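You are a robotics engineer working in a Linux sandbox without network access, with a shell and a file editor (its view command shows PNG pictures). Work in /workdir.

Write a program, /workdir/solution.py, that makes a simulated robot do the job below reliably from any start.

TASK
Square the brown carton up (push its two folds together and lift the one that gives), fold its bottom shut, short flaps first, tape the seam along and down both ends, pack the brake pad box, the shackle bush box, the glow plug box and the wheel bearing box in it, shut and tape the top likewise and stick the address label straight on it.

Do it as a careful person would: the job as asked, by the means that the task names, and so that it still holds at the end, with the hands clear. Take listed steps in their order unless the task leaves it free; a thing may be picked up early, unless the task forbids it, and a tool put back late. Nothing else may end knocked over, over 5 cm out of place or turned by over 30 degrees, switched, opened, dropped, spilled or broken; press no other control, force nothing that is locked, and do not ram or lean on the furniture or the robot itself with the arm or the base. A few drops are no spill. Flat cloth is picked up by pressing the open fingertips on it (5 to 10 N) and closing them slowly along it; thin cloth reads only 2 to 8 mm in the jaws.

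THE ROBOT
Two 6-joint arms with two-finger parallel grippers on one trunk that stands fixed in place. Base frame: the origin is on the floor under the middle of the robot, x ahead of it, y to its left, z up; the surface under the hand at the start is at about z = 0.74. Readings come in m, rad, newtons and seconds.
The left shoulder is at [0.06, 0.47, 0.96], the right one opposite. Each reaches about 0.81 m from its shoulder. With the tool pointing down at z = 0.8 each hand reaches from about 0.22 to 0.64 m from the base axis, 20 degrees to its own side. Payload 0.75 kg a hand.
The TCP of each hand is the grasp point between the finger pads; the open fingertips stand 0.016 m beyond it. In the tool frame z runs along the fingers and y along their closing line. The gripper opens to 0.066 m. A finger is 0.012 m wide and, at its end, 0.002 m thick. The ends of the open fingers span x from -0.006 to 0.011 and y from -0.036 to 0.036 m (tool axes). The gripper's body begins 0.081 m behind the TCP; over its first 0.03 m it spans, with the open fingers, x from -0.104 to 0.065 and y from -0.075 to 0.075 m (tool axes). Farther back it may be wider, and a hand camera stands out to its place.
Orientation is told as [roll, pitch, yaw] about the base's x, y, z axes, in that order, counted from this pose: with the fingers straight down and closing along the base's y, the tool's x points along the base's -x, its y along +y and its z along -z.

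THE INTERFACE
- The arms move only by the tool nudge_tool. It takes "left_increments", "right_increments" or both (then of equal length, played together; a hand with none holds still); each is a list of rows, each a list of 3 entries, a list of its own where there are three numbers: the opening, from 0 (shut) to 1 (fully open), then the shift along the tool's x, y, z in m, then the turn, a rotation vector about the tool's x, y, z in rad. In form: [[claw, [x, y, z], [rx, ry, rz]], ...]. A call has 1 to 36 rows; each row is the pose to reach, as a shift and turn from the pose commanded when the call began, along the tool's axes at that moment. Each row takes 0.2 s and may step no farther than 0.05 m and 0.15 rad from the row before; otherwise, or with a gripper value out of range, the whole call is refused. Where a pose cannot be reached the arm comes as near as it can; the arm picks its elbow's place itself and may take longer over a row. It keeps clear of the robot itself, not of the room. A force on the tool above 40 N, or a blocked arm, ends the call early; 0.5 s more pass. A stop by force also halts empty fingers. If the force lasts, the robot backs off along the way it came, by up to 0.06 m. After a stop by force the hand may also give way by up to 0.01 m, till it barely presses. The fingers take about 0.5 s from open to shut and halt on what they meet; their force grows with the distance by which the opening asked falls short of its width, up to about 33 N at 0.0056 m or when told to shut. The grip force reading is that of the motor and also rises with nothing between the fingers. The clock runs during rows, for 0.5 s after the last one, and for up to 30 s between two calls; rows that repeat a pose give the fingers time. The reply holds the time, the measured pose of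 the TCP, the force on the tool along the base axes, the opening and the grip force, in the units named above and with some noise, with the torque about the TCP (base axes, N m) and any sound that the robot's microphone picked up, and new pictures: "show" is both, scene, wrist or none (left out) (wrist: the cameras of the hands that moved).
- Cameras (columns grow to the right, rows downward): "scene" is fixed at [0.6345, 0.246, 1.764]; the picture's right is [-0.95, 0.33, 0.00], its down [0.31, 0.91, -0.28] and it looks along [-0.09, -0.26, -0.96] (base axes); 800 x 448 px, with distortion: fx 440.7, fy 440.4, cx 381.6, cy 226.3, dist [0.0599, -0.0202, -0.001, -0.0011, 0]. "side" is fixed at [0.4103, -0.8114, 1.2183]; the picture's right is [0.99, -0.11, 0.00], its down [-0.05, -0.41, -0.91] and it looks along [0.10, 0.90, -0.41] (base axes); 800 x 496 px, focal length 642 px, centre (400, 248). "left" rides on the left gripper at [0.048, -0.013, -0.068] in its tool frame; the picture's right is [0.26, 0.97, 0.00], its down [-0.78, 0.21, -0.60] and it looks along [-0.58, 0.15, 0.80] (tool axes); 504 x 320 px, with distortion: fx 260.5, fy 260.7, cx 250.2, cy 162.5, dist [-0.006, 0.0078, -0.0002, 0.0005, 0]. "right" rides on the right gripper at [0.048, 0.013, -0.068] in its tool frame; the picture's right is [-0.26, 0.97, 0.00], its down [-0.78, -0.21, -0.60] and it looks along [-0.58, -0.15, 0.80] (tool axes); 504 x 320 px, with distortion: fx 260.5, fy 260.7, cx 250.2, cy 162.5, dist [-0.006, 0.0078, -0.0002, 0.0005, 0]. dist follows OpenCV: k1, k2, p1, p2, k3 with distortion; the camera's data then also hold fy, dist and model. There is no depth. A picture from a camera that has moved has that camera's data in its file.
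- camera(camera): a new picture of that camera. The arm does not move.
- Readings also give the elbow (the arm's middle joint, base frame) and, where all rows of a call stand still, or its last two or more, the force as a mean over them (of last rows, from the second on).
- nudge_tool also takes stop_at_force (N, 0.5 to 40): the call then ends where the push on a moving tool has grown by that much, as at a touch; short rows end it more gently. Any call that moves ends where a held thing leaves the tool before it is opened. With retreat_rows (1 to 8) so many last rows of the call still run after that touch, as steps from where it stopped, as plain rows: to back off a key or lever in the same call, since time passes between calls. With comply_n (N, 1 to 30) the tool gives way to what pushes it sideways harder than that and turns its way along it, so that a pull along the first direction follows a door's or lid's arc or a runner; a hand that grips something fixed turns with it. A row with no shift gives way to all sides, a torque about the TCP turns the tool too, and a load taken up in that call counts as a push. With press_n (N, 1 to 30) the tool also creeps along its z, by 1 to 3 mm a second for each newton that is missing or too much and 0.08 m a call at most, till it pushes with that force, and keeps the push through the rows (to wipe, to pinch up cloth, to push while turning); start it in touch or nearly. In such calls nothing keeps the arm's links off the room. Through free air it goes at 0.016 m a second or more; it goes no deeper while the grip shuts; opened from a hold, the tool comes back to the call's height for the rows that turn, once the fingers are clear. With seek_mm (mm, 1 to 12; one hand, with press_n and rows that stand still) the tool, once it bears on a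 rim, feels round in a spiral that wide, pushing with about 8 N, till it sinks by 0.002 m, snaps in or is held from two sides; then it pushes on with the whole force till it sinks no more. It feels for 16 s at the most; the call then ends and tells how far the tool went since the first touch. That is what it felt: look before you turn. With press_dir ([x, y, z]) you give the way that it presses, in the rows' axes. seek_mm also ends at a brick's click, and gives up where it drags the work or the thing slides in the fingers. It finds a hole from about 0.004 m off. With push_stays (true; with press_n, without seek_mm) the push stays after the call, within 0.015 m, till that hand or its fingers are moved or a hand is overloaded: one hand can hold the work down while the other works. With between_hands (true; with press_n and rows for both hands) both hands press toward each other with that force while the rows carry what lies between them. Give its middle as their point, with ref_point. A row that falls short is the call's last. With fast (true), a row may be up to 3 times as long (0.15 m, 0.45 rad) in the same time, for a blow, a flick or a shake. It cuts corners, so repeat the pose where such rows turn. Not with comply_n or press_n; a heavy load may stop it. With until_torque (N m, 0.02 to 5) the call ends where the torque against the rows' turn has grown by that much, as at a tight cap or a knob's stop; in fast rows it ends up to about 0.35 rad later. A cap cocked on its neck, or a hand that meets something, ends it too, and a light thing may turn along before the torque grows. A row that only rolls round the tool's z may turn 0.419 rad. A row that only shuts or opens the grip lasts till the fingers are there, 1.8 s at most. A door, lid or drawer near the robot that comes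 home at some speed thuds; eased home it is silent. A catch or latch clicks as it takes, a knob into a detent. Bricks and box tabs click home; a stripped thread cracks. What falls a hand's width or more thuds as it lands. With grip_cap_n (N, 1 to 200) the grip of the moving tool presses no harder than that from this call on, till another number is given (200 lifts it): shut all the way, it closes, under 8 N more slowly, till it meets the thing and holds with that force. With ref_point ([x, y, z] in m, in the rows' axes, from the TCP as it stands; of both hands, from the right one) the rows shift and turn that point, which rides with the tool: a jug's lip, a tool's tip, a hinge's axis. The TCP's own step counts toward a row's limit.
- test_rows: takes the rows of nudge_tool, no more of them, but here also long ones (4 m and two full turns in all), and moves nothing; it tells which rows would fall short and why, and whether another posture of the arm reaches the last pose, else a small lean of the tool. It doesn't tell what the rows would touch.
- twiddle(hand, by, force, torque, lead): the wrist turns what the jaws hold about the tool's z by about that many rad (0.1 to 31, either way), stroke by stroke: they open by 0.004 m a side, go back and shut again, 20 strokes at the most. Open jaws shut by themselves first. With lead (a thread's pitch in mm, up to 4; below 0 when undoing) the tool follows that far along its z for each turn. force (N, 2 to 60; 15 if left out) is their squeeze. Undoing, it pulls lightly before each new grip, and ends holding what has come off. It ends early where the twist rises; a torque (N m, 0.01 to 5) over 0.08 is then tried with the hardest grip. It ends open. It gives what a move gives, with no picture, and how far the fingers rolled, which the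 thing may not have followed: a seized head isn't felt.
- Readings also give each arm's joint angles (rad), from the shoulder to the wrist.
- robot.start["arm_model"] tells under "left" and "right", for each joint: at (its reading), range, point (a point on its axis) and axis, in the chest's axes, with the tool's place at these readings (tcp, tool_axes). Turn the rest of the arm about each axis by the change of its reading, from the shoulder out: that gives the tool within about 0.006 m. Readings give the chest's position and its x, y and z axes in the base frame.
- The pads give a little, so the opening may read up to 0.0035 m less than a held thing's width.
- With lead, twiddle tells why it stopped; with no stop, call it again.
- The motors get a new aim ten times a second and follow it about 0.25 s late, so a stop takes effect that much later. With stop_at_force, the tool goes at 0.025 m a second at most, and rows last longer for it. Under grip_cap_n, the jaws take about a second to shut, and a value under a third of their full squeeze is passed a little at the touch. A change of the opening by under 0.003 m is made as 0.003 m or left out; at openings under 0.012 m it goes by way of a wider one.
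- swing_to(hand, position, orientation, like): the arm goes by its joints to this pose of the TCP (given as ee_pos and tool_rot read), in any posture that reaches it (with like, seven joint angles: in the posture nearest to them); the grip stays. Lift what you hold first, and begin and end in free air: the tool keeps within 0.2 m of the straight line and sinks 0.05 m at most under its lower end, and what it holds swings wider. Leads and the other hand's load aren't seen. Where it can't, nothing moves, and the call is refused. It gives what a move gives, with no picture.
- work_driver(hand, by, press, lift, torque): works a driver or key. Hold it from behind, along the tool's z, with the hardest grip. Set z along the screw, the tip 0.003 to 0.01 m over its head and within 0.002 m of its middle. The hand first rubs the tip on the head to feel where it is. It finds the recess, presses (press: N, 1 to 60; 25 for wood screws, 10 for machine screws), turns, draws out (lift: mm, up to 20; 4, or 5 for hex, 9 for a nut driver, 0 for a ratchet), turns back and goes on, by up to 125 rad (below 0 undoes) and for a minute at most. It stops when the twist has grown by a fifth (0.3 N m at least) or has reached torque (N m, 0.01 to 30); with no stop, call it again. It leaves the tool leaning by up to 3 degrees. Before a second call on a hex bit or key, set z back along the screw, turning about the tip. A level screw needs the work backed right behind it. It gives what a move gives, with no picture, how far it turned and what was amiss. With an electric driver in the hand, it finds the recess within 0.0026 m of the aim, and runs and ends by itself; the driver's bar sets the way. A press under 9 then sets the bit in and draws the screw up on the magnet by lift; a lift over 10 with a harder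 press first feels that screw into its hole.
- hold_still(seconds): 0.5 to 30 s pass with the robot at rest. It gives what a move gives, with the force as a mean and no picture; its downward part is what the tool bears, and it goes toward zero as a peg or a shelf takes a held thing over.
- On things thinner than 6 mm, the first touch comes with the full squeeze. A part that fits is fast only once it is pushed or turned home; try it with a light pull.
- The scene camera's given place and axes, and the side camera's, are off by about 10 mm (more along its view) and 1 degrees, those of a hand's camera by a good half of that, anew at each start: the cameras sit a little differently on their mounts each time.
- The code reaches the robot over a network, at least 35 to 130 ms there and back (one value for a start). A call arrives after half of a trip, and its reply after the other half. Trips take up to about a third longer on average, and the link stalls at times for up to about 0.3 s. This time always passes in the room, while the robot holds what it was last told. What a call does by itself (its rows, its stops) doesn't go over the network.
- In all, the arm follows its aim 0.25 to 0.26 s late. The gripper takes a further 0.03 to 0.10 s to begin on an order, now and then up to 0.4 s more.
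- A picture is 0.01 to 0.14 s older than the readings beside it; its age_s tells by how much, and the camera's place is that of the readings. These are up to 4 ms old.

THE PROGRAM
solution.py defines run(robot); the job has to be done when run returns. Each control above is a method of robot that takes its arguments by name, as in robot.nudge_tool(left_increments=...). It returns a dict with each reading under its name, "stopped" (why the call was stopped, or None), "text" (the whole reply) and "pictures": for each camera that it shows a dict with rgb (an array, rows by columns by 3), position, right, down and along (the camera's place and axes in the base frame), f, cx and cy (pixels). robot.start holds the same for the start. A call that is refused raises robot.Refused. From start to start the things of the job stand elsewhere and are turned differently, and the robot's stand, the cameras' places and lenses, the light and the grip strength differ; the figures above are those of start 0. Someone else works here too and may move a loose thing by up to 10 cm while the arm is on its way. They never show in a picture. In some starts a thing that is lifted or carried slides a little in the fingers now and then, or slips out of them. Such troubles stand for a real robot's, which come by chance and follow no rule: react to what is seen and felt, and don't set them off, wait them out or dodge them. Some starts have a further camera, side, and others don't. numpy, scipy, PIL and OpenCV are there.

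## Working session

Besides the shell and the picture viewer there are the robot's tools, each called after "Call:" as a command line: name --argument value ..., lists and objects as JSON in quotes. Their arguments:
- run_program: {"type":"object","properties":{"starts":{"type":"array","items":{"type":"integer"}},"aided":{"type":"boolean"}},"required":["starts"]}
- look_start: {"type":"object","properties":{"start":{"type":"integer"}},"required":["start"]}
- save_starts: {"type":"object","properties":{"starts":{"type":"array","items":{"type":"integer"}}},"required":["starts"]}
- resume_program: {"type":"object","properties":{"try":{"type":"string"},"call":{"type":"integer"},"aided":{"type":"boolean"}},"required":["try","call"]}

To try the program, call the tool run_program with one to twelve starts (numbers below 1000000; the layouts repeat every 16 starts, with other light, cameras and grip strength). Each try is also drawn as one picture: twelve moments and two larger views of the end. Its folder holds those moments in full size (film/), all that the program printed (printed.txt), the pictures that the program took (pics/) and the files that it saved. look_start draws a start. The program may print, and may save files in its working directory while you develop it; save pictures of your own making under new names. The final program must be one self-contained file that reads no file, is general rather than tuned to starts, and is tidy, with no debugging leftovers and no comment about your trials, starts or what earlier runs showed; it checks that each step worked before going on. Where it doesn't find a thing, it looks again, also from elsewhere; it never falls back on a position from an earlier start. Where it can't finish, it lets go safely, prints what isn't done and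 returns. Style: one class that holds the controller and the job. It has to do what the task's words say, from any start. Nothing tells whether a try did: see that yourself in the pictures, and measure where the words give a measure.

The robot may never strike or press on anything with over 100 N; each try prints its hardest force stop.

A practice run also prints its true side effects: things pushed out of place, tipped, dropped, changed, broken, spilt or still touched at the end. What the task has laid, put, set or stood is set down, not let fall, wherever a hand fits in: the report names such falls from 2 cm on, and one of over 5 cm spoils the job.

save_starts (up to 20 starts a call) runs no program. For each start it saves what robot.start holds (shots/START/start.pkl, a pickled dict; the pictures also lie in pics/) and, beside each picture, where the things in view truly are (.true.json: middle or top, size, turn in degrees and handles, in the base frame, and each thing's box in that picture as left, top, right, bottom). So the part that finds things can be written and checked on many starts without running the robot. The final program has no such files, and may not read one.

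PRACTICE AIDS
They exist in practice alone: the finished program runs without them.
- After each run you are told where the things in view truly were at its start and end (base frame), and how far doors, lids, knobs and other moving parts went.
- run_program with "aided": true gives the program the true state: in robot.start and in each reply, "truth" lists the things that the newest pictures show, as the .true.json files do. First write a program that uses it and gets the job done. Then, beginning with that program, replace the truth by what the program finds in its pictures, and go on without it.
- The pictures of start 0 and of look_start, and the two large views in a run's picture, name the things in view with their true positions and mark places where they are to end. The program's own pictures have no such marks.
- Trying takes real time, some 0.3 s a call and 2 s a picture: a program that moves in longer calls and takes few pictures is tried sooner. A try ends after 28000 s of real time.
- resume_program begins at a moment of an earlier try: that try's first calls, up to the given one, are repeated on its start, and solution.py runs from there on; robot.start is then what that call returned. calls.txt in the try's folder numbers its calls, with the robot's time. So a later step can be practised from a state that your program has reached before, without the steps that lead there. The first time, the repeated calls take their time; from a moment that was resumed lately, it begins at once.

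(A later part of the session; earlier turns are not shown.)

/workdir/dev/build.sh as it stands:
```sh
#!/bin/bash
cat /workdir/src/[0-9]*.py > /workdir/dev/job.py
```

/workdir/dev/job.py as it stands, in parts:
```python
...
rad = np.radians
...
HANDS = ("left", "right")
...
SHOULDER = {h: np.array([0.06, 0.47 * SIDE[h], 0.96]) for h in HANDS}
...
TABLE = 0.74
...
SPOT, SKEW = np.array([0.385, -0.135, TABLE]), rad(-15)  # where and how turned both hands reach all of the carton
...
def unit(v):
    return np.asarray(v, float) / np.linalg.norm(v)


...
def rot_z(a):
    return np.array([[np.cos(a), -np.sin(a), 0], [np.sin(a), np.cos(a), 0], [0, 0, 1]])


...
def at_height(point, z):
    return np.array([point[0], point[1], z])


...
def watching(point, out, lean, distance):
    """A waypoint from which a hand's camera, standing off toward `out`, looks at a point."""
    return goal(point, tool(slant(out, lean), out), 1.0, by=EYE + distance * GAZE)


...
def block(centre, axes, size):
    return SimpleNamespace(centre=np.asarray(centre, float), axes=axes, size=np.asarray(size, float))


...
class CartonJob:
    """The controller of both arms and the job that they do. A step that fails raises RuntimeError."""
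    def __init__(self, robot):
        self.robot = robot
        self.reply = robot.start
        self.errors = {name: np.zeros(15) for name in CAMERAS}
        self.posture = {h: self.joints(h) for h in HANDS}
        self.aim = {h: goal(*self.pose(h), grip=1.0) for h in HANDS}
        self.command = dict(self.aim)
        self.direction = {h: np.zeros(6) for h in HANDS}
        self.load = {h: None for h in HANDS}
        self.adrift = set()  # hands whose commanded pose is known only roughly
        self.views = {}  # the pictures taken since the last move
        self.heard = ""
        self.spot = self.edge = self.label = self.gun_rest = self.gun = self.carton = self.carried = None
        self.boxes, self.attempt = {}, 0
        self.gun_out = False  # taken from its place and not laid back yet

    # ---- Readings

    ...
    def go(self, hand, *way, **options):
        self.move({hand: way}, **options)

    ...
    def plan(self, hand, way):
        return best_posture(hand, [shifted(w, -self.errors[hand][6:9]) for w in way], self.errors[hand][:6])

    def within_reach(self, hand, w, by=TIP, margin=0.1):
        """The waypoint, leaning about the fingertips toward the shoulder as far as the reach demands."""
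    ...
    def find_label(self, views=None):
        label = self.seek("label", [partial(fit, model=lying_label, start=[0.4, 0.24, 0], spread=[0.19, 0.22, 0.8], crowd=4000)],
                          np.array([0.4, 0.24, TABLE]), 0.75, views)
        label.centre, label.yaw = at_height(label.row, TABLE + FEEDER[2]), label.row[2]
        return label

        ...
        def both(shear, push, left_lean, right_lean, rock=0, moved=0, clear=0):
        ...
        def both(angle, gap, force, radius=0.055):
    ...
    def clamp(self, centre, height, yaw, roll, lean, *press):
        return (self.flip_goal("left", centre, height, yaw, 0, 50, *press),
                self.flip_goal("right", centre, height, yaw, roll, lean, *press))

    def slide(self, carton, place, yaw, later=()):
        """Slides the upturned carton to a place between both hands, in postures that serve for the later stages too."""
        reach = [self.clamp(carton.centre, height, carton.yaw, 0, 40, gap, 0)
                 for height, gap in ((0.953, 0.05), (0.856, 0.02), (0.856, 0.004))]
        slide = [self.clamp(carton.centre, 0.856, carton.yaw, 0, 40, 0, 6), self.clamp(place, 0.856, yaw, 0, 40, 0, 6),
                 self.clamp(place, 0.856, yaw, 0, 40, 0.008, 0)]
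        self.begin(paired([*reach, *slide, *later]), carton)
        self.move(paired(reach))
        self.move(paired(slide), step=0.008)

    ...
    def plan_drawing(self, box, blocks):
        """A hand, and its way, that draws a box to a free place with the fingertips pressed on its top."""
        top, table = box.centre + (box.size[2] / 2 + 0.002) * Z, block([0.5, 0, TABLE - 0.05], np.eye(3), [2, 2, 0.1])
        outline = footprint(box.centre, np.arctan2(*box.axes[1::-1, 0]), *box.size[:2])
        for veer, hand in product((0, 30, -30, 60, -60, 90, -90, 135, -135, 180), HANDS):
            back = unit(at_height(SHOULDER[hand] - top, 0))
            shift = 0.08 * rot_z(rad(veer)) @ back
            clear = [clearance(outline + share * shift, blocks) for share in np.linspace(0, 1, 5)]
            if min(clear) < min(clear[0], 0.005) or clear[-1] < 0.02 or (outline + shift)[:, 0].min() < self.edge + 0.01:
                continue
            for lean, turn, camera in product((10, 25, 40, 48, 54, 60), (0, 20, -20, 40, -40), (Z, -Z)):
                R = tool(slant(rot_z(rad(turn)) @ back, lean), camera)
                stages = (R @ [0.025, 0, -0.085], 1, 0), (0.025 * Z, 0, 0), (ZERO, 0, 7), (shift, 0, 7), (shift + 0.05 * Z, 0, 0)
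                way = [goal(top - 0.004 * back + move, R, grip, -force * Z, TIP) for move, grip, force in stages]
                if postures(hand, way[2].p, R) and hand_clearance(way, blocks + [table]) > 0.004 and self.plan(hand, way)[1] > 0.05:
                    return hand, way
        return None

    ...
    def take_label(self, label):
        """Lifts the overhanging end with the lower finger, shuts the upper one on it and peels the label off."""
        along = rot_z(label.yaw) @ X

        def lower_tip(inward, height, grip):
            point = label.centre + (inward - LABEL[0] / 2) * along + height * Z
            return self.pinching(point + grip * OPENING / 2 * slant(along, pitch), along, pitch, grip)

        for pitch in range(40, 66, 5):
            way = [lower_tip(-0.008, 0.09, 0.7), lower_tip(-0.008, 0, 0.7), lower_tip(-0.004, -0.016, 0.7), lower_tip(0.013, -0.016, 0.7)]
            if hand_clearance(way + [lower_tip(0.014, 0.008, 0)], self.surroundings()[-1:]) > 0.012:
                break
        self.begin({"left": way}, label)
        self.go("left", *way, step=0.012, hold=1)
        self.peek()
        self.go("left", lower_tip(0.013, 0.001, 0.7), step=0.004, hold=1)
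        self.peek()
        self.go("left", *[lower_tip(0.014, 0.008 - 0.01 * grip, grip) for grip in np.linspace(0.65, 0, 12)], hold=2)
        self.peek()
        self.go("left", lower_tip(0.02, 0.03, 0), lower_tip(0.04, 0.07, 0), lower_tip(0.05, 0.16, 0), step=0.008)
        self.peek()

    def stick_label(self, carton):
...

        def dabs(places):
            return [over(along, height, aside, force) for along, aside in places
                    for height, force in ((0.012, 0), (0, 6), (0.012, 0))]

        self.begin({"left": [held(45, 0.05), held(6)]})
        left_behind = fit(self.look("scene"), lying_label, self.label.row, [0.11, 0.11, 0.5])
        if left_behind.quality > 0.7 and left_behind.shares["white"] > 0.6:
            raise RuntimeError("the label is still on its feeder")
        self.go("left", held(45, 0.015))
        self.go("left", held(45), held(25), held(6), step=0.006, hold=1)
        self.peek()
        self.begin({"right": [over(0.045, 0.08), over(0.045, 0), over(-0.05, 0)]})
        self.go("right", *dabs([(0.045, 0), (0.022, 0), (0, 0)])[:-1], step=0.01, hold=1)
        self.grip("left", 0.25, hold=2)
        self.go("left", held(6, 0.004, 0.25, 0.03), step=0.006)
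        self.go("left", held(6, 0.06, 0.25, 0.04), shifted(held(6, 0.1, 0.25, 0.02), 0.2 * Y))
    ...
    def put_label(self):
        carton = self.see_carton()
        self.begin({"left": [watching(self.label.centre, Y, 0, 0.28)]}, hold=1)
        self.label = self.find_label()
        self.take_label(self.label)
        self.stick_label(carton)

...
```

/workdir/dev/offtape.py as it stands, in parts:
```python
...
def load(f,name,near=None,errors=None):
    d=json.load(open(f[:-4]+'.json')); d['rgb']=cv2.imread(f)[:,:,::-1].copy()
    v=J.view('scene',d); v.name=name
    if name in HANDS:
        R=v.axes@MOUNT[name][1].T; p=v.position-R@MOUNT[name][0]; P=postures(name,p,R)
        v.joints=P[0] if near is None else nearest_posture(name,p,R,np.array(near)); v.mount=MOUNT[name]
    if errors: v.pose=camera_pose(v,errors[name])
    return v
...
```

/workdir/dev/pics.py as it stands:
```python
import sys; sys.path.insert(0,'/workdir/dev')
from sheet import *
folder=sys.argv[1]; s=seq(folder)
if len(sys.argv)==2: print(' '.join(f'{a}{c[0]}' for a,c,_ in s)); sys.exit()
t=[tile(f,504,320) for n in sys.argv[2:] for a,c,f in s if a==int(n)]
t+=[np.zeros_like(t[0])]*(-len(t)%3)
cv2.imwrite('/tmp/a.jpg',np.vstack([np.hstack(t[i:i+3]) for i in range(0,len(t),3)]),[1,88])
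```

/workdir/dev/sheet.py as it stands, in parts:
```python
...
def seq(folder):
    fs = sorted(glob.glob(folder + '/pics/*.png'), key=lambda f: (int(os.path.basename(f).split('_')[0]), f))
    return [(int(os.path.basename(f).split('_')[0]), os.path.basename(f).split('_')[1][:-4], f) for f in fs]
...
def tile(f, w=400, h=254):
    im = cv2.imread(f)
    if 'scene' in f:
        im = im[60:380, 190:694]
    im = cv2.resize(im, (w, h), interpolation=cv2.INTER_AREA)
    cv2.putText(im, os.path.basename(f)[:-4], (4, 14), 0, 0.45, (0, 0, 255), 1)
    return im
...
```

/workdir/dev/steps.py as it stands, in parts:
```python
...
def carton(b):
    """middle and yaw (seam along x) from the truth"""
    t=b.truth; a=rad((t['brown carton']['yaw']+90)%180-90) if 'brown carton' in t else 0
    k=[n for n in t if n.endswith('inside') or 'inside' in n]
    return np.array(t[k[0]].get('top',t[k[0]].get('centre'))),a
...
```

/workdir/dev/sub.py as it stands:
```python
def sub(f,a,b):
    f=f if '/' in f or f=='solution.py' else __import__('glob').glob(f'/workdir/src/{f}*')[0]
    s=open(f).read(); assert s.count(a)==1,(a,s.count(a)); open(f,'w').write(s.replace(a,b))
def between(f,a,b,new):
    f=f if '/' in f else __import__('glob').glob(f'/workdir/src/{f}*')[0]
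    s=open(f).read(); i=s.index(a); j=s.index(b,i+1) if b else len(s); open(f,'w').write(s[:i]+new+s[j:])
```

```bash
cd /workdir; cat src/50_find.py; cat src/00_head.py
```

```text
    # ---- Finding things

    def look_round(self, point, turn):
        """Pictures of a point from another side, by the hands that are free and reach there."""
        ways = {h: [self.within_reach(h, watching(at_height(point, max(point[2], 0.81)), SIDE[h] * rot_z(rad(turn)) @ Y, 10, 0.42))]
                for h in HANDS if not self.load[h]}
        ways = {h: way for h, way in ways.items() if self.plan(h, way)[1] > 0.03}
        if not ways:
            return []
        self.begin(ways, hold=1)
        views = self.look(*ways, "scene")
        self.park(*ways)
        return views

    def seek(self, name, searches, point, sure=0.7, views=None):
        """Tries the searches till one is sure of its find; failing that, with pictures from other sides as well."""
        views = views or self.look()
        for turn in (35, -25, 70, None):
            for search in searches:
                found = search(views)
                if found.quality > sure:
                    return found
            views = views + (self.look_round(point, turn) if turn else [])
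        raise RuntimeError(f"the {name} is not to be seen")

    def confirm(self, thing, *hands):
        """Makes sure that a thing has not been moved while the hands were on their way."""
        views, free = self.look(*hands, "scene"), np.zeros(len(thing.row))
        free[:3] = 0.11, 0.11, 0.5
        here = fit(views, thing.model, thing.row, free / 20, 100)
        if here.quality < 0.65 and fit(views, thing.model, thing.row, free, 2500).quality > here.quality + 0.15:
            raise RuntimeError("the thing has been moved")

    def find_lying(self):
        """The carton on its side: flat, square or anything between."""
        carton = self.seek("carton", [partial(fit, model=lying_carton, start=[0.42, -0.12, 0, rad(shear)], crowd=4000,
                                              spread=[0.16, 0.22, 0.7, rad(play)]) for shear, play in ((2, 0), (90, 28), (32, 30))], SPOT)
        carton.yaw, carton.shear = carton.row[2:]
        carton.centre = at_height(carton.row, TABLE) - 0.075 * np.cos(carton.shear) * rot_z(carton.yaw) @ Y
        return carton

    def find_carton(self, rim, place, yaw, views=None):
        """The standing carton, expected at a place, with the angles of its long and of its short flaps."""
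        def search(wider):
            return partial(fit, model=partial(standing_carton, rim=rim), start=np.r_[place[:2], yaw, rad([90, 15, 50, 15, 50])],
                           spread=np.r_[wider * np.array([0.04, 0.04, 0.2]), 0.14, rad([80, 65, 80, 65])], crowd=1500 * wider)

        carton = self.carton = self.seek("carton", [search(1), search(3)], at_height(place, rim), 0.66, views)
        carton.centre, carton.yaw, carton.rim = at_height(carton.row, TABLE), carton.row[2], rim
        carton.flaps = {"long": np.degrees(carton.row[4::2]), "short": np.degrees(carton.row[5::2])}
        return carton

    def see_carton(self, views=None):
        return self.find_carton(self.carton.rim, self.carton.centre, self.carton.yaw, views)

    def has_flaps(self, kind, least, most):
        """Whether both flaps of a kind stand within these angles; if they do not seem to, it looks from other sides as well."""
        def within(carton):
            return all(least < angle < most for angle in carton.flaps[kind])

        top = at_height(self.carton.centre, self.carton.rim)
        return within(self.see_carton()) or within(self.see_carton(self.look(*HANDS) + self.look_round(top, 35)))

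    def find_box(self, name, views=None):
        """A box on the table, first near where it last was; it lies flat unless another face fits clearly better."""
        def search(views, middle, spread):
            rough, finds = fit(views, partial(colour_patch, size=sizes[0], colour=colour), middle[:2], spread, 1500), []
            while len(finds) < 3 and not any(found.quality > 0.75 for found in finds):
                model = partial(lying_box, size=sizes[len(finds)], colour=colour)
                finds.append(fit(views, model, [*rough.row, 0, TABLE], [0.04, 0.04, 1.7, 0], 600))
            return max(finds, key=lambda found: found.quality + 0.08 * (found is finds[0]))

        sizes, colour = np.array(BOXES[name])[[[0, 1, 2], [0, 2, 1], [1, 2, 0]]], BOX_COLOURS[name]
        areas = [(np.array([0.49, 0.08, TABLE]), [0.29, 0.36])]
        if name in self.boxes:
            areas.insert(0, (self.boxes[name].centre, [0.13, 0.13]))
        searches = [partial(search, middle=middle, spread=spread) for middle, spread in areas]
        return box_found(self.seek(name, searches, areas[0][0], 0.72, views))

    def find_gun(self):
        """The tape gun, lying on its side plate with its nose ahead, or else in whatever way it has fallen."""
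        def search(views):
            finds = [fit(views, fallen_gun, [0.45, -0.44, 0, rad(dip), rad(tilt)], [0.22, 0.24, 3.4, rad(play), rad(8)], 6000)
                     for dip, play, tilt in ((0, 6, 0), (0, 8, 180), (-20, 8, -90), (48, 10, -90), (-6, 8, 90))]
            return max(finds, key=lambda found: found.score)

        area = np.array([0.47, -0.45, 0.76])
        self.begin({"right": [watching(area, -Y, 0, 0.42)]}, hold=1)
        gun = fit(self.look(), lying_gun, [0.38, -0.45, 0], [0.15, 0.22, 0.5], 3000)
        gun.handle, gun.axes = at_height(gun.row, TABLE + 0.029), rot_z(gun.row[2])
        if gun.quality < 0.75:
            gun = self.seek("tape gun", [search], area, 0.75, self.look() + self.look_round(area, 35) + self.look_round(area, -25))
            gun.handle, gun.axes = (part[0] for part in resting_gun(gun.row[None]))
        gun.centre, gun.yaw = at_height(gun.handle, TABLE), wrap(gun.row[2], 2 * np.pi)
        return gun

    def find_label(self, views=None):
        label = self.seek("label", [partial(fit, model=lying_label, start=[0.4, 0.24, 0], spread=[0.19, 0.22, 0.8], crowd=4000)],
                          np.array([0.4, 0.24, TABLE]), 0.75, views)
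        label.centre, label.yaw = at_height(label.row, TABLE + FEEDER[2]), label.row[2]
        return label

    def is_taped(self):
        """Whether tape runs all along the seam and down both ends, as far as any camera can see them."""
        carton = self.see_carton()
        (e, n, _), top = rot_z(carton.yaw).T, at_height(carton.centre, carton.rim + 0.002)
        views = self.look() + self.look_round(top, 45)
        seam = tape_contrast(views, top + np.outer(np.linspace(-0.1, 0.1, 11), e), Z, n).max(0)
        tails = [tape_contrast(views, top + (LONG / 2 + 0.002) * out - np.outer([0.02, 0.028, 0.036], Z), out, n).max()
                 for out in (e, -e)]
        return (np.ma.hstack([seam, *tails]) > 0.22).filled(True).all()

    def is_upright(self):
        """The shut, upturned carton has the same outline as the upright one, but shows its tape."""
        carton = self.find_carton(RIM, self.spot, 0)
        e, n, _ = rot_z(carton.yaw).T
        seam = at_height(carton.centre, UPTURNED) + np.outer(np.linspace(-0.08, 0.08, 5), e)
        if tape_contrast(self.look(), seam, Z, n).mean(1).min() > 0.3:
            carton.rim = UPTURNED
        return carton.rim == RIM

    def is_packed(self, name):
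        carton = self.see_carton()
        along, height = SLOTS[name]
        start = [*(carton.centre + along * rot_z(carton.yaw) @ X)[:2], carton.yaw + np.pi / 2, FLOOR + height]
        found = fit(self.look(), partial(lying_box, size=np.array(BOXES[name]), colour=BOX_COLOURS[name]), start, [0.06, 0.04, 1.6, 0.01])
        return found.shares[BOX_COLOURS[name]] > 0.25

    def is_labelled(self):
        carton = self.see_carton()
        found = fit(self.look(), stuck_label, [*carton.centre[:2], carton.yaw], [0.06, 0.06, 0.6])
        return found.shares["white"] > 0.5 and abs(found.row[2] - carton.yaw) < rad(10)

    def survey(self):
        """Calibrates, finds everything that the job needs and chooses where to work."""
        views = self.calibrate()
        self.edge = fit(views, table_edge, [0.26], [0.08], 100).row[0]
        views = [view for view in views if view.name in ("left", "scene")]
        self.label = self.find_label(views)
        self.boxes = {name: self.find_box(name, views) for name in BOXES}
        self.gun_rest = self.find_gun()
        self.choose_spot()

    def choose_spot(self):
        ahead = np.clip(self.edge + 0.103 - SPOT[0], 0, 0.01)
        self.spot = self.roomiest([SPOT + [ahead, 0.6 * ahead - aside, 0] for aside in (0, 0.01, 0.02)], lambda place: np.vstack(
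            [footprint(place, yaw, LONG, SHORT) for yaw in (np.pi / 2, np.pi / 4, SKEW)]))

    def surroundings(self, but=None):
        """What stands near the work, as blocks."""
        axes = rot_z(self.label.yaw)
        feeder = block(at_height(self.label.centre, TABLE) + 0.014 * axes[:, 0], axes, [0.142, 0.12, 0.152])
        platform = block([0, 0, 0.79], np.eye(3), [0.36, 1.2, 0.08])
        return [box for name, box in self.boxes.items() if name != but] + gun_blocks(self.gun_rest) + [feeder, platform]

    def roomiest(self, places, points):
        """The first place where `points(place)` keep well clear of the surroundings, else the best one."""
        blocks = self.surroundings()
        return max(places, key=lambda place: min(clearance(points(place), blocks), 0.02))

"""Squares a flat carton up, tapes its bottom, packs four boxes in it, tapes its top and labels it."""
from contextlib import suppress
from functools import partial
from itertools import islice, product
from types import SimpleNamespace

import cv2
import numpy as np
from scipy.sparse import coo_matrix
from scipy.sparse.csgraph import connected_components
from scipy.spatial.transform import Rotation

X, Y, Z = np.eye(3)
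ZERO = np.zeros(3)
rad = np.radians

# ---- The robot
HANDS = ("left", "right")
CAMERAS = ("left", "right", "scene")
SIDE = {"left": 1, "right": -1}
DOWN = np.diag([-1.0, 1.0, -1.0])
LINK_TO_TOOL = np.array([[0.0, 0, 1], [0, 1, 0], [-1, 0, 0]])
SHOULDER = {h: np.array([0.06, 0.47 * SIDE[h], 0.96]) for h in HANDS}
JOINT_SIGN = {"left": np.array([-1.0, 1, 1, -1, 1, -1]), "right": np.ones(6)}
JOINT_LOW = np.array([-3.054, -1.815, 0.035, -3.054, -1.833, -3.054])
JOINT_HIGH = np.array([3.054, 1.222, 3.107, 3.054, 2.199, 3.054])
UPPER_ARM, FOREARM, HAND_LENGTH = np.array([0.06, 0, 0.3]), 0.3, 0.1997
OPENING = 0.066
TIP = np.array([0.00475, 0, 0.016])  # middle of the fingers' ends, tool axes
NAIL = np.array([0.0095, 0, 0.016])  # their edge on the camera's side
EYE, GAZE = np.array([0.048, 0, -0.068]), np.array([-0.5, 0, 0.866])  # a hand's camera, and where it sees best
# How the soft joints yield: to the links' weight, to their own friction, and to a load.
LINK_WEIGHT = 9.81 * np.array([0.9, 0.6, 0.9])
SAG = np.array([0, 2.1, 2.3, 15, 8, 0]) * 1e-3
FRICTION = np.array([4.3, 2.5, 9.0, 4, 3.3, 7]) * 1e-3
LOAD_FRICTION = np.array([0, 1.2, 0.1, 0, 0, 0]) * 1e-3
STIFFNESS = np.array([75.0, 250, 220, 50, 110, 15])
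SHOULDER_TORQUE = 9.0  # about the upright axis; with more the arm counts as blocked
# Joint poses that show the table from many sides while they exercise every joint.
SURVEY = {
    "left": [[0.3, 0.6, 1.0, 0.4, 1.9, -1.9], [-0.1, -0.2, 1.7, 0.5, 1.1, -1.9], [0.4, 0.4, 1.2, 0.0, 1.6, -0.8],
             [1.0, 0.0, 2.0, -0.6, 0.8, -0.8], [1.4, -0.4, 2.1, -0.7, 1.5, -0.7], [-0.6, -0.3, 2.3, 0.8, 1.8, 0.5],
             [0.4, 0.2, 1.9, 1.1, 1.0, 0.4], [0.7, 0.4, 0.9, 0.0, 1.5, 1.0], [0.5, 0.5, 1.2, 0.3, 1.7, 1.2],
             [0.4, 0.0, 1.7, 0.9, 0.9, 1.4]],
    "right": [[0.8, -0.1, 2.0, 0.9, 0.5, 1.9], [0.5, 0.4, 1.3, 0.6, 0.9, 1.9], [1.0, -0.1, 1.8, 0.0, 1.2, 1.0],
              [1.3, -0.2, 1.9, -0.4, 1.1, 1.0], [0.9, 0.5, 1.2, -0.8, 1.3, 0.7], [0.5, 0.7, 0.7, 0.6, 1.9, -0.2],
              [-0.4, -0.4, 2.3, 1.0, 1.5, 0.4], [0.6, 0.4, 1.1, -0.2, 1.5, -1.6], [0.4, -0.7, 2.3, 0.0, 0.5, -1.1],
              [0.2, -0.1, 1.7, 0.0, 1.6, 0.2]],
}
# Expected errors of a camera: six joint offsets, the shift of the arm's foot, the shift and the turn of the mount.
WRIST_PRIOR = [0.02, 0.01, 0.01, 0.04, 0.04, 0.04] + [0.006, 0.006, 0.003] + [0.006] * 6
FIXED_PRIOR = [1.0] * 6 + [0.012] * 3 + [1.0] * 3 + [0.02] * 3
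TOOL_PRIOR, JOINT_NOISE = 0.003, 0.001  # of the tool's place, and of a joint's reading

# ---- The things
TABLE = 0.74
LONG, SHORT, HEIGHT, FLAP = 0.223, 0.153, 0.101, 0.075  # the carton, between the middles of its walls
FLOOR, RIM, UPTURNED = 0.748, 0.845, 0.9165  # heights in the upright carton, and of the rim of the upturned one
BOXES = {"brake pad box": (0.1, 0.052, 0.038), "shackle bush box": (0.08, 0.044, 0.04),
         "glow plug box": (0.1, 0.036, 0.024), "wheel bearing box": (0.056, 0.056, 0.022)}
BOX_COLOURS = dict(zip(BOXES, ("red", "green", "yellow", "blue")))
# A colour meets all of its rows: a * log(red / green) + b * log(blue / green) + c * log(green) > d.
COLOURS = {"red": [(1, 0, 0, 0.55), (1, 1, 0, 0.3)], "green": [(-1, 0, 0, 0.17), (0, -1, 0, 0.17)],
           "yellow": [(-1, 0, 0, -0.25), (1, 0, 0, -0.1), (-1, -1, 0, 0.38)], "blue": [(-1, 1, 0, 0.4), (0, 1, 0, 0.2)],
           "orange": [(1, 0, 0, 0.17), (0, -1, 0, 0.6), (0, 0, 1, 4)], "white": [(0, 1, 0, -0.17), (0, 0, 1, 5.1)],
           "dark": [(0, 0, -1, -4.5), (0, 1, 0, -0.15), (-1, 0, 0, -0.15)]}
ROLL, ROLLER = np.array([0.126, 0.026, 0]), np.array([0.235, -0.033, 0])  # of the tape gun, from its handle's middle
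PLATE = np.array([[0.232, -0.038], [0.175, -0.027], [0.054, -0.014], [0.054, 0.041], [0.16, 0.042], [0.24, -0.031]])
SEAT = np.array([-0.012, -0.029, rad(51), 0])  # how the gun sits in the hand, give or take
LABEL, FEEDER = (0.114, 0.076), (0.118, 0.12, 0.075)
# The boxes go in a heap in the middle, clear of the short flaps' swing: how far along, and how high over the floor.
SLOTS = {"brake pad box": (-0.027, 0), "shackle bush box": (0.031, 0),
         "glow plug box": (0.002, 0.04), "wheel bearing box": (0.002, 0.064)}
SPOT, SKEW = np.array([0.385, -0.135, TABLE]), rad(-15)  # where and how turned both hands reach all of the carton
```

```bash
cd /workdir; sed -n 470,505p runs/151_start9005/calls.txt | tr '\n' ';'; echo; python3 dev/pics.py runs/151_start9005 | tr ' ' '\n' | awk '$0+0>=490 && $0+0<=545' | tr '\n' ' '; echo; tail -32 runs/151_start9010/calls.txt | tr '\n' ';'
```

```text
470 998.7 s nudge_tool;471 998.8 s camera;472 998.9 s camera;473 999.0 s camera;474 1003.2 s nudge_tool;475 1003.3 s camera;476 1003.4 s camera;477 1003.5 s camera;478 1006.9 s nudge_tool;479 1007.4 s camera;480 1007.5 s camera;481 1007.6 s camera;482 1011.3 s nudge_tool;483 1011.4 s camera;484 1011.5 s camera;485 1011.6 s camera;486 1014.4 s nudge_tool;487 1014.5 s camera;488 1014.6 s camera;489 1018.4 s nudge_tool;490 1020.2 s nudge_tool;491 1023.6 s nudge_tool;492 1027.1 s nudge_tool;493 1028.5 s nudge_tool;494 1030.1 s nudge_tool;495 1031.5 s nudge_tool;496 1032.9 s nudge_tool;497 1033.7 s swing_to;498 1034.5 s swing_to;499 1037.9 s nudge_tool;500 1038.0 s camera;501 1038.1 s camera;502 1038.2 s camera;503 1043.2 s nudge_tool;504 1043.3 s camera;505 1043.3 s camera;
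507l 508r 509s 511l 512r 513s 515l 516r 517s 519l 520r 521s 523l 524s 536l 537r 538s 540l 541r 542s 544l 545s 
476 1011.9 s camera;477 1015.4 s nudge_tool;478 1015.9 s camera;479 1016.0 s camera;480 1016.2 s camera;481 1019.1 s nudge_tool;482 1019.3 s camera;483 1019.4 s camera;484 1019.6 s camera;485 1024.1 s nudge_tool;486 1024.2 s camera;487 1024.4 s camera;488 1028.1 s nudge_tool;489 1029.9 s nudge_tool;490 1033.4 s nudge_tool;491 1038.2 s nudge_tool;492 1041.5 s nudge_tool;493 1041.6 s camera;494 1042.8 s nudge_tool;495 1046.7 s nudge_tool;496 1052.1 s nudge_tool;497 1057.6 s nudge_tool;498 1059.0 s nudge_tool;499 1060.9 s nudge_tool;500 1063.3 s nudge_tool;501 1071.2 s nudge_tool;502 1079.0 s nudge_tool;503 1080.2 s nudge_tool;504 1086.4 s nudge_tool;505 1086.5 s camera;506 1086.6 s camera;507 1086.8 s camera;
```

```bash
cd /workdir; python3 dev/pics.py runs/151_start9005 519 523 536 538 540 542; cp /tmp/a.jpg /tmp/b.jpg; python3 dev/pics.py runs/151_start9069 | tr ' ' '\n' | tail -100 | head -45| tr '\n' ' '; grep -n "swing_to" runs/151_start9069/calls.txt | tail -5
```

```text
443r 444s 454l 455r 456s 459l 460r 461s 467l 468r 469s 471l 472r 473s 475r 476s 485l 487l 524l 525r 526s 528l 529r 530s 532l 533r 534s 536l 537r 538s 540l 541s 553l 554r 555s 557l 558r 559s 561l 562s 565l 566r 567s 570l 571s 407:407 824.4 s swing_to
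417:417 837.5 s swing_to
418:418 838.2 s swing_to
514:514 1037.8 s swing_to
515:515 1038.6 s swing_to
```

View /tmp/b.jpg

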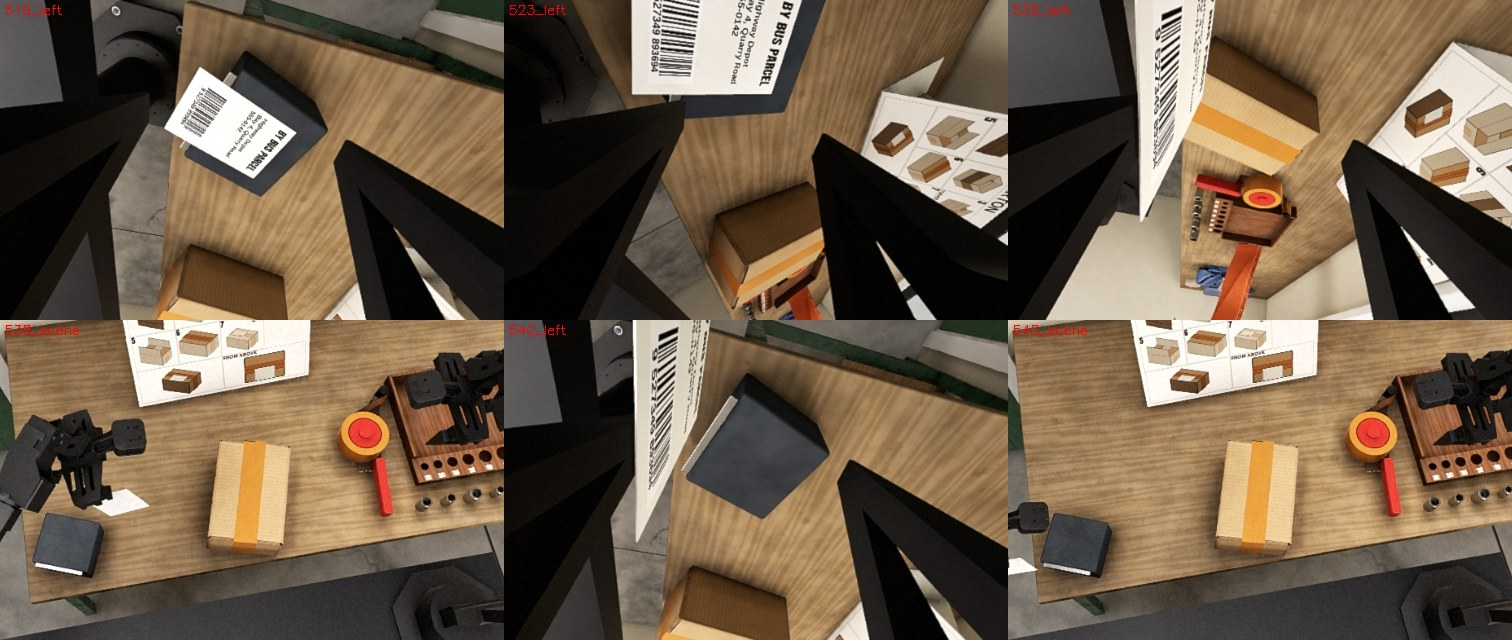

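```bash
cd /workdir; python3 dev/pics.py runs/151_start9040 | tr ' ' '\n' | awk '$0+0>=150 && $0+0<=215' | tr '\n' ' '; echo; sed -n 150,200p runs/151_start9040/calls.txt | tr '\n' ';'; echo;  python3 dev/pics.py runs/151_start9051 | tr ' ' '\n' | awk '$0+0>=150 && $0+0<=215' | tr '\n' ' '; cat runs/151_start9051/printed.txt | head -3
```

```text
154l 155r 156s 159l 160r 161s 168l 169r 170s 172l 173r 174s 176l 177r 178s 184l 185r 186s 188l 189r 190s 192l 193r 194s 200l 201r 202s 204l 205r 206s 208l 209r 210s 
150 293.8 s camera;151 293.8 s camera;152 296.6 s nudge_tool;153 297.7 s camera;154 297.8 s camera;155 297.8 s camera;156 299.9 s nudge_tool;157 301.2 s nudge_tool;158 302.6 s nudge_tool;159 303.9 s nudge_tool;160 305.1 s nudge_tool;161 305.1 s camera;162 305.2 s camera;163 305.2 s camera;164 308.9 s nudge_tool;165 309.0 s camera;166 309.1 s camera;167 309.1 s camera;168 312.1 s nudge_tool;169 313.4 s camera;170 313.4 s camera;171 313.5 s camera;172 315.6 s nudge_tool;173 316.9 s nudge_tool;174 318.3 s nudge_tool;175 319.6 s nudge_tool;176 320.8 s nudge_tool;177 320.9 s camera;178 320.9 s camera;179 321.0 s camera;180 324.9 s nudge_tool;181 324.9 s camera;182 325.0 s camera;183 325.0 s camera;184 328.0 s nudge_tool;185 329.4 s camera;186 329.4 s camera;187 329.5 s camera;188 331.6 s nudge_tool;189 332.9 s nudge_tool;190 334.3 s nudge_tool;191 335.6 s nudge_tool;192 336.8 s nudge_tool;193 337.0 s camera;194 337.1 s camera;195 337.1 s camera;196 341.2 s nudge_tool;197 341.3 s camera;198 341.3 s camera;199 341.4 s camera;200 344.6 s nudge_tool;
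154l 155r 156s 159l 160r 161s 167l 168r 170s 172l 173r 174s 176l 177r 178s 184l 185r 186s 188l 189r 190s 192l 193r 194s 200l 201r 202s 204l 205r 206s 208l 209r 210s fold the bottom's long flaps: the left hand cannot go the way from [ 0.43 -0.07  0.96]
fold the bottom's long flaps: the left hand cannot go the way from [ 0.43 -0.07  0.96]
fold the bottom's long flaps: the left hand cannot go the way from [ 0.43 -0.07  0.96]
```

```bash
cd /workdir; python3 dev/pics.py runs/151_start9040 | tr ' ' '\n' | awk '$0+0>=125 && $0+0<=175' | tr '\n' ' '; echo; sed -n 120,152p runs/151_start9040/calls.txt | tr '\n' ';'; python3 - <<'P'
import sys; sys.path.insert(0,'/workdir/dev')
from sheet import *
t=[]
for r in ('9040','9051'):
    s=seq('runs/151_start'+r)
    sc=[(a,f) for a,c,f in s if c=='scene' and 130<=a<=162]
    print([a for a,f in sc])
    for a,f in sc[-4:]:
        t.append(tile(f,504,320))
    for a,c,f in s:
        if a in (159,160): t.append(tile(f,504,320))
t+=[np.zeros_like(t[0])]*(-len(t)%3)
cv2.imwrite('/tmp/a.jpg',np.vstack([np.hstack(t[i:i+3]) for i in range(0,len(t),3)]),[1,88])
P
```

```text
140l 141r 142s 145r 146s 154l 155r 156s 159l 160r 161s 168l 169r 170s 172l 173r 174s 
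120 238.5 s camera;121 238.5 s camera;122 247.7 s nudge_tool;123 249.0 s nudge_tool;124 249.0 s camera;125 249.1 s camera;126 250.7 s nudge_tool;127 252.4 s nudge_tool;128 256.8 s nudge_tool;129 258.1 s nudge_tool;130 259.1 s nudge_tool;131 264.9 s nudge_tool;132 265.0 s camera;133 265.0 s camera;134 265.1 s camera;135 272.7 s nudge_tool;136 274.3 s nudge_tool;137 274.3 s camera;138 274.4 s camera;139 274.4 s camera;140 276.3 s nudge_tool;141 279.8 s nudge_tool;142 281.6 s nudge_tool;143 287.3 s nudge_tool;144 289.3 s nudge_tool;145 289.3 s camera;146 289.4 s camera;147 289.4 s camera;148 293.6 s nudge_tool;149 293.7 s camera;150 293.8 s camera;151 293.8 s camera;152 296.6 s nudge_tool;[142, 146, 156, 161]
[142, 146, 156, 161]
```

View /tmp/a.jpg

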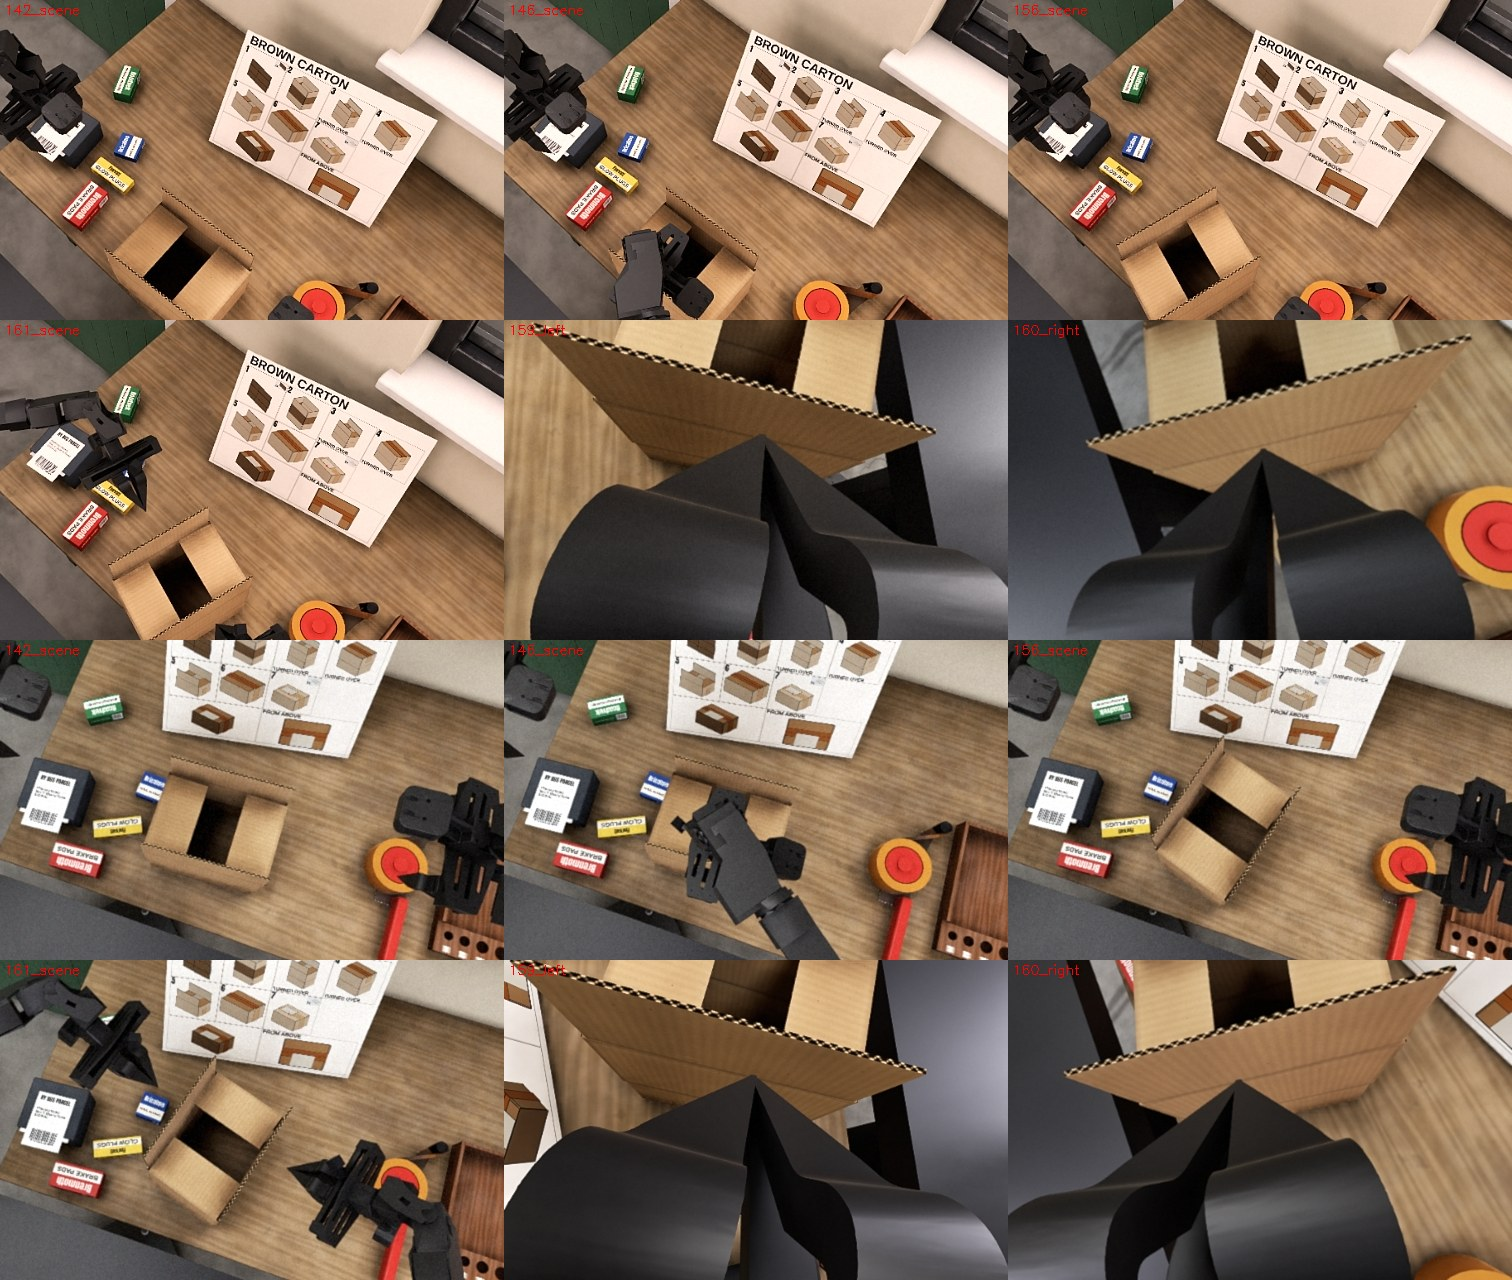

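```bash
cd /workdir; python3 - <<'P'
import sys; sys.path.insert(0,'dev')
from sub import *
sub('40','''        self.gun_out = False  # taken from its place and not laid back yet
''','''        self.gun_out = False  # taken from its place and not laid back yet
        self.label_out = False  # pinched, so that it sticks to the left hand's lower finger
''')
sub('80','''        self.go("left", lower_tip(0.02, 0.03, 0), lower_tip(0.04, 0.07, 0), lower_tip(0.05, 0.16, 0), step=0.008)
''','''        self.label_out = True
        with suppress(RuntimeError):  # a label that slips in the jaws still sticks to the finger
            self.go("left", lower_tip(0.02, 0.03, 0), lower_tip(0.04, 0.07, 0), lower_tip(0.05, 0.16, 0), step=0.008)
        self.go("left", lower_tip(0.05, 0.16, 0), step=0.008)
''')
sub('80','''            raise RuntimeError("the label is still on its feeder")''','''            self.label_out = False
            raise RuntimeError("the label is still on its feeder")''')
sub('90','''        self.begin({"left": [watching(self.label.centre, Y, 0, 0.28)]}, hold=1)
        self.label = self.find_label()
        self.take_label(self.label)
''','''        if not self.label_out:
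            self.begin({"left": [watching(self.label.centre, Y, 0, 0.28)]}, hold=1)
            self.label = self.find_label()
            self.take_label(self.label)
''')
sub('66','''        reach = [self.clamp(carton.centre, height, carton.yaw, 0, 40, gap, 0)
                 for height, gap in ((0.953, 0.05), (0.856, 0.02), (0.856, 0.004))]
        slide = [self.clamp(carton.centre, 0.856, carton.yaw, 0, 40, 0, 6), self.clamp(place, 0.856, yaw, 0, 40, 0, 6),
                 self.clamp(place, 0.856, yaw, 0, 40, 0.008, 0)]
''','''        def both(centre, yaw, height, gap, push):
            return [self.within_reach(h, w, margin=0.02) for h, w in zip(HANDS, self.clamp(centre, height, yaw, 0, 40, gap, push))]

        reach = [both(carton.centre, carton.yaw, height, gap, 0) for height, gap in ((0.953, 0.05), (0.856, 0.02), (0.856, 0.004))]
        slide = [both(carton.centre, carton.yaw, 0.856, 0, 6), both(place, yaw, 0.856, 0, 6), both(place, yaw, 0.856, 0.008, 0)]
''')
sub('70','''        for veer, hand in product((0, 30, -30, 60, -60, 90, -90, 135, -135, 180), HANDS):
            back = unit(at_height(SHOULDER[hand] - top, 0))
            shift = 0.08 * rot_z(rad(veer)) @ back
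''','''        for along, across, veer, hand in product((0, 0.28, -0.28), (0, 0.28, -0.28), (0, 30, -30, 60, -60, 90, -90, 135, -135, 180), HANDS):
            top = box.centre + box.axes @ (box.size * [along, across, 0.5]) + 0.002 * Z
            back = unit(at_height(SHOULDER[hand] - top, 0))
            shift = 0.08 * rot_z(rad(veer)) @ back
''')
sub('70','''        top, table = box.centre + (box.size[2] / 2 + 0.002) * Z, block([0.5, 0, TABLE - 0.05], np.eye(3), [2, 2, 0.1])
''','''        table = block([0.5, 0, TABLE - 0.05], np.eye(3), [2, 2, 0.1])
''')
P
bash dev/build.sh; grep -n "def block" -A4 src/*.py; grep -n "def paired" -A4 src/*.py; grep -n "def best_posture" -A22 src/10_math.py; ls shots; cat shots/1/pics/000_scene.true.json | head -c 1800
cat > dev/slidereach.py <<'P'
import sys,pickle,time; sys.path.insert(0,'/workdir/dev')
from job import *
NS=SimpleNamespace
st=pickle.load(open('/workdir/shots/0/start.pkl','rb'))
J=CartonJob(NS(start=st))
class Stop(Exception): pass
def begin(ways,thing=None,hold=0):
    raise Stop(' '.join('%s %.2f/%2.0f'%(h[0],J.plan(h,w)[1],np.degrees(np.arcsin(-w[2].R[2,2]))) for h,w in ways.items()))
J.begin=begin
for x,y in ((0.373,-0.177),(0.361,-0.202),(0.385,-0.135),(0.42,-0.2),(0.38,-0.24),(0.45,-0.14),(0.34,-0.1),(0.39,-0.06),(0.42,-0.07)):
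    out=[]
    for yaw in (-40,-26,-15,0):
        try: J.slide(NS(centre=np.array([x,y,TABLE]),yaw=rad(yaw)),SPOT,SKEW)
        except Stop as e: out.append(str(e))
    print(x,y,' | '.join(out),flush=True)
P
python3 dev/slidereach.py
```

```text
src/15_shapes.py:4:def block(centre, axes, size):
src/15_shapes.py-5-    return SimpleNamespace(centre=np.asarray(centre, float), axes=axes, size=np.asarray(size, float))
src/15_shapes.py-6-
src/15_shapes.py-7-
src/15_shapes.py-8-def grid(*spans):
src/10_math.py:66:def paired(stages):
src/10_math.py-67-    """The ways of both hands through stages that each hold a left and a right waypoint."""
src/10_math.py-68-    return dict(zip(HANDS, zip(*stages)))
src/10_math.py-69-
src/10_math.py-70-
119:def best_posture(hand, way, offsets):
120-    """The posture to begin a way in, and the least ease that it leaves along the way."""
121-    dense = [blend(a, b, t) for a, b in zip(way, way[1:]) for t in np.linspace(0, 1, steps(a, b, 0.03, 0.12) + 1)[1:]]
122-    best = None, -9
123-    for first in postures(hand, way[0].p, way[0].R):
124-        q, least = first, min(ease(first - offsets), 0.3 + 0.01 * np.sign(first[4]))
125-        for w in dense:
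126-            last, q = q, nearest_posture(hand, w.p, w.R, q)
127-            if q is None:
128-                return None, -9
129-            least = min(least, ease(q - offsets), 0.9 - np.abs(q - last).max())
130-        if least > best[1]:
131-            best = first, least
132-    return best
133-
134-
135-def route(hand, start, end, count):
136-    """Postures from start to end: straight in the joints, but arched where the hand would sink on the way."""
137-    shares, points = np.linspace(0, 1, count + 1)[:, None], hand_points(OPENING)
138-    for arch in np.arange(0, 0.4, 0.04):
139-        way = start + shares * (end - start) - arch * np.sin(np.pi * shares) * np.eye(6)[1]
140-        lows = [p[2] + (points @ R[2]).min() for p, R in map(partial(forward, hand), way)]
141-        if min(lows) > min(lows[0], lows[-1]) - 0.004:
0
1
10
11
12
13
14
15
2
3
4
5
6
7
8
9
{"time_s": 0.0, "things": [{"name": "brake pad box", "centre": [0.337, 0.139, 0.759], "size": [0.1, 0.052, 0.038], "yaw": -91.0, "tilt": 0, "foot_top_z": [0.74, 0.778], "box": [411, 299, 438, 345]}, {"name": "brown carton inside", "top": [0.334, -0.169, 0.818], "size": [0.208, 0.138], "yaw": -61.0}, {"name": "shackle bush box", "centre": [0.633, 0.146, 0.76], "size": [0.08, 0.044, 0.04], "yaw": -6.0, "tilt": 0, "foot_top_z": [0.74, 0.78], "box": [271, 298, 313, 326]}, {"name": "glow plug box", "centre": [0.431, 0.067, 0.752], "size": [0.1, 0.036, 0.024], "yaw": -54.0, "tilt": 0, "foot_top_z": [0.74, 0.764], "box": [368, 263, 400, 308]}, {"name": "wheel bearing box", "centre": [0.556, 0.057, 0.751], "size": [0.056, 0.056, 0.022], "yaw": 138.0, "tilt": 0, "foot_top_z": [0.74, 0.762], "box": [314, 258, 349, 293]}, {"name": "address label", "centre": [0.423, 0.222, 0.815], "size": [0.076, 0.114, 0.0], "yaw":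 -92.0, "tilt": 0, "foot_top_z": [0.814, 0.816], "box": [354, 342, 406, 377]}, {"name": "label feeder", "centre": [0.449, 0.221, 0.777], "size": [0.12, 0.118, 0.075], "yaw": -92.0, "tilt": 0, "foot_top_z": [0.74, 0.815], "box": [340, 343, 396, 387]}, {"name": "brown carton back wall", "centre": [0.445, -0.279, 0.751], "moves": "turns", "axis": [-0.88, -0.48, 0.0], "pivot": [0.498, -0.376, 0.749], "now": 178.0, "shut_open": [90.0, 0.0], "box": [364, 89, 433, 188]}, {"name": "brown carton back top flap", "centre": [0.523, -0.237, 0.751], "handles": [[0.549, -0.222, 0.751]], "moves": "turns", "axis": [-0.48, 0.88, 0.0], "pivot": [0.489, -0.255, 0.751], "now": 0.0, "shut_open": [90.0, 0.0], "box": [326, 111, 392, 199]}, {"name": "brown carton right wall", "centre": [0.462, -0.31, 0.744], "moves": "turns", "axis": [-0.88, -0.48, 0.0], "pivot": [0.426, -0.244, 0.743], "now": 20.373 -0.177 l 0.02/45 r 0.31/40 | l 0.02/49 r 0.31/40 | l 0.29/50 r 0.31/40 | l 0.31/50 r 0.31/40
0.361 -0.202 l 0.06/43 r 0.25/40 | l 0.09/47 r 0.31/40 | l 0.22/50 r 0.31/40 | l 0.31/50 r 0.31/40
0.385 -0.135 l 0.11/47 r 0.15/40 | l 0.19/50 r 0.31/40 | l 0.31/50 r 0.31/40 | l 0.31/50 r 0.31/40
0.42 -0.2 l 0.05/38 r 0.31/40 | l 0.04/43 r 0.31/40 | l 0.03/47 r 0.31/40 | l 0.26/50 r 0.31/40
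0.38 -0.24 l 0.05/35 r 0.27/40 | l 0.06/41 r 0.31/40 | l 0.05/46 r 0.31/40 | l 0.21/50 r 0.31/40
0.45 -0.14 l 0.08/42 r 0.31/40 | l 0.04/47 r 0.31/40 | l 0.09/50 r 0.31/40 | l 0.31/50 r 0.31/40
0.34 -0.1 l 0.04/50 r -1.88/40 | l 0.31/50 r 0.31/40 | l 0.31/50 r 0.31/40 | l 0.31/50 r 0.31/40
0.39 -0.06 l 0.10/50 r -1.84/40 | l 0.31/50 r 0.31/40 | l 0.31/50 r 0.31/40 | l 0.31/50 r 0.31/40
0.42 -0.07 l 0.10/49 r -0.48/40 | l 0.28/50 r 0.31/40 | l 0.31/50 r 0.31/40 | l 0.31/50 r 0.31/40
```

```bash
cd /workdir; python3 - <<'P'
import sys; sys.path.insert(0,'/workdir/dev')
from sheet import *
s=seq('runs/151_start9025')
print(' '.join(f'{a}{c[0]}' for a,c,_ in s if a>270))
P
sed -n 270,320p runs/151_start9025/calls.txt | tr '\n' ';'
```

```text
271s 277l 278r 279s 281r 282s 287l 288r 289s 292l 300l 301r 302s 308l 309r 310s 316l 317r 318s 324l 325r 326s 332l 333r 334s 340l 341r 342s
270 566.0 s camera;271 566.1 s camera;272 585.5 s nudge_tool;273 586.9 s nudge_tool;274 588.2 s nudge_tool;275 589.6 s nudge_tool;276 590.9 s nudge_tool;277 590.9 s camera;278 591.0 s camera;279 591.1 s camera;280 613.7 s nudge_tool;281 615.1 s nudge_tool;282 616.5 s nudge_tool;283 617.9 s nudge_tool;284 619.1 s nudge_tool;285 619.1 s camera;286 619.2 s camera;287 619.3 s camera;288 640.3 s nudge_tool;289 641.7 s nudge_tool;290 643.1 s nudge_tool;291 644.5 s nudge_tool;292 645.7 s nudge_tool;293 645.8 s camera;294 645.9 s camera;295 646.0 s camera;296 666.2 s nudge_tool;297 667.6 s nudge_tool;298 669.0 s nudge_tool;299 670.4 s nudge_tool;300 671.6 s nudge_tool;301 671.7 s camera;302 671.8 s camera;303 671.9 s camera;304 691.7 s nudge_tool;305 693.1 s nudge_tool;306 694.5 s nudge_tool;307 695.9 s nudge_tool;308 697.1 s nudge_tool;309 697.1 s camera;310 697.2 s camera;311 697.3 s camera;
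```

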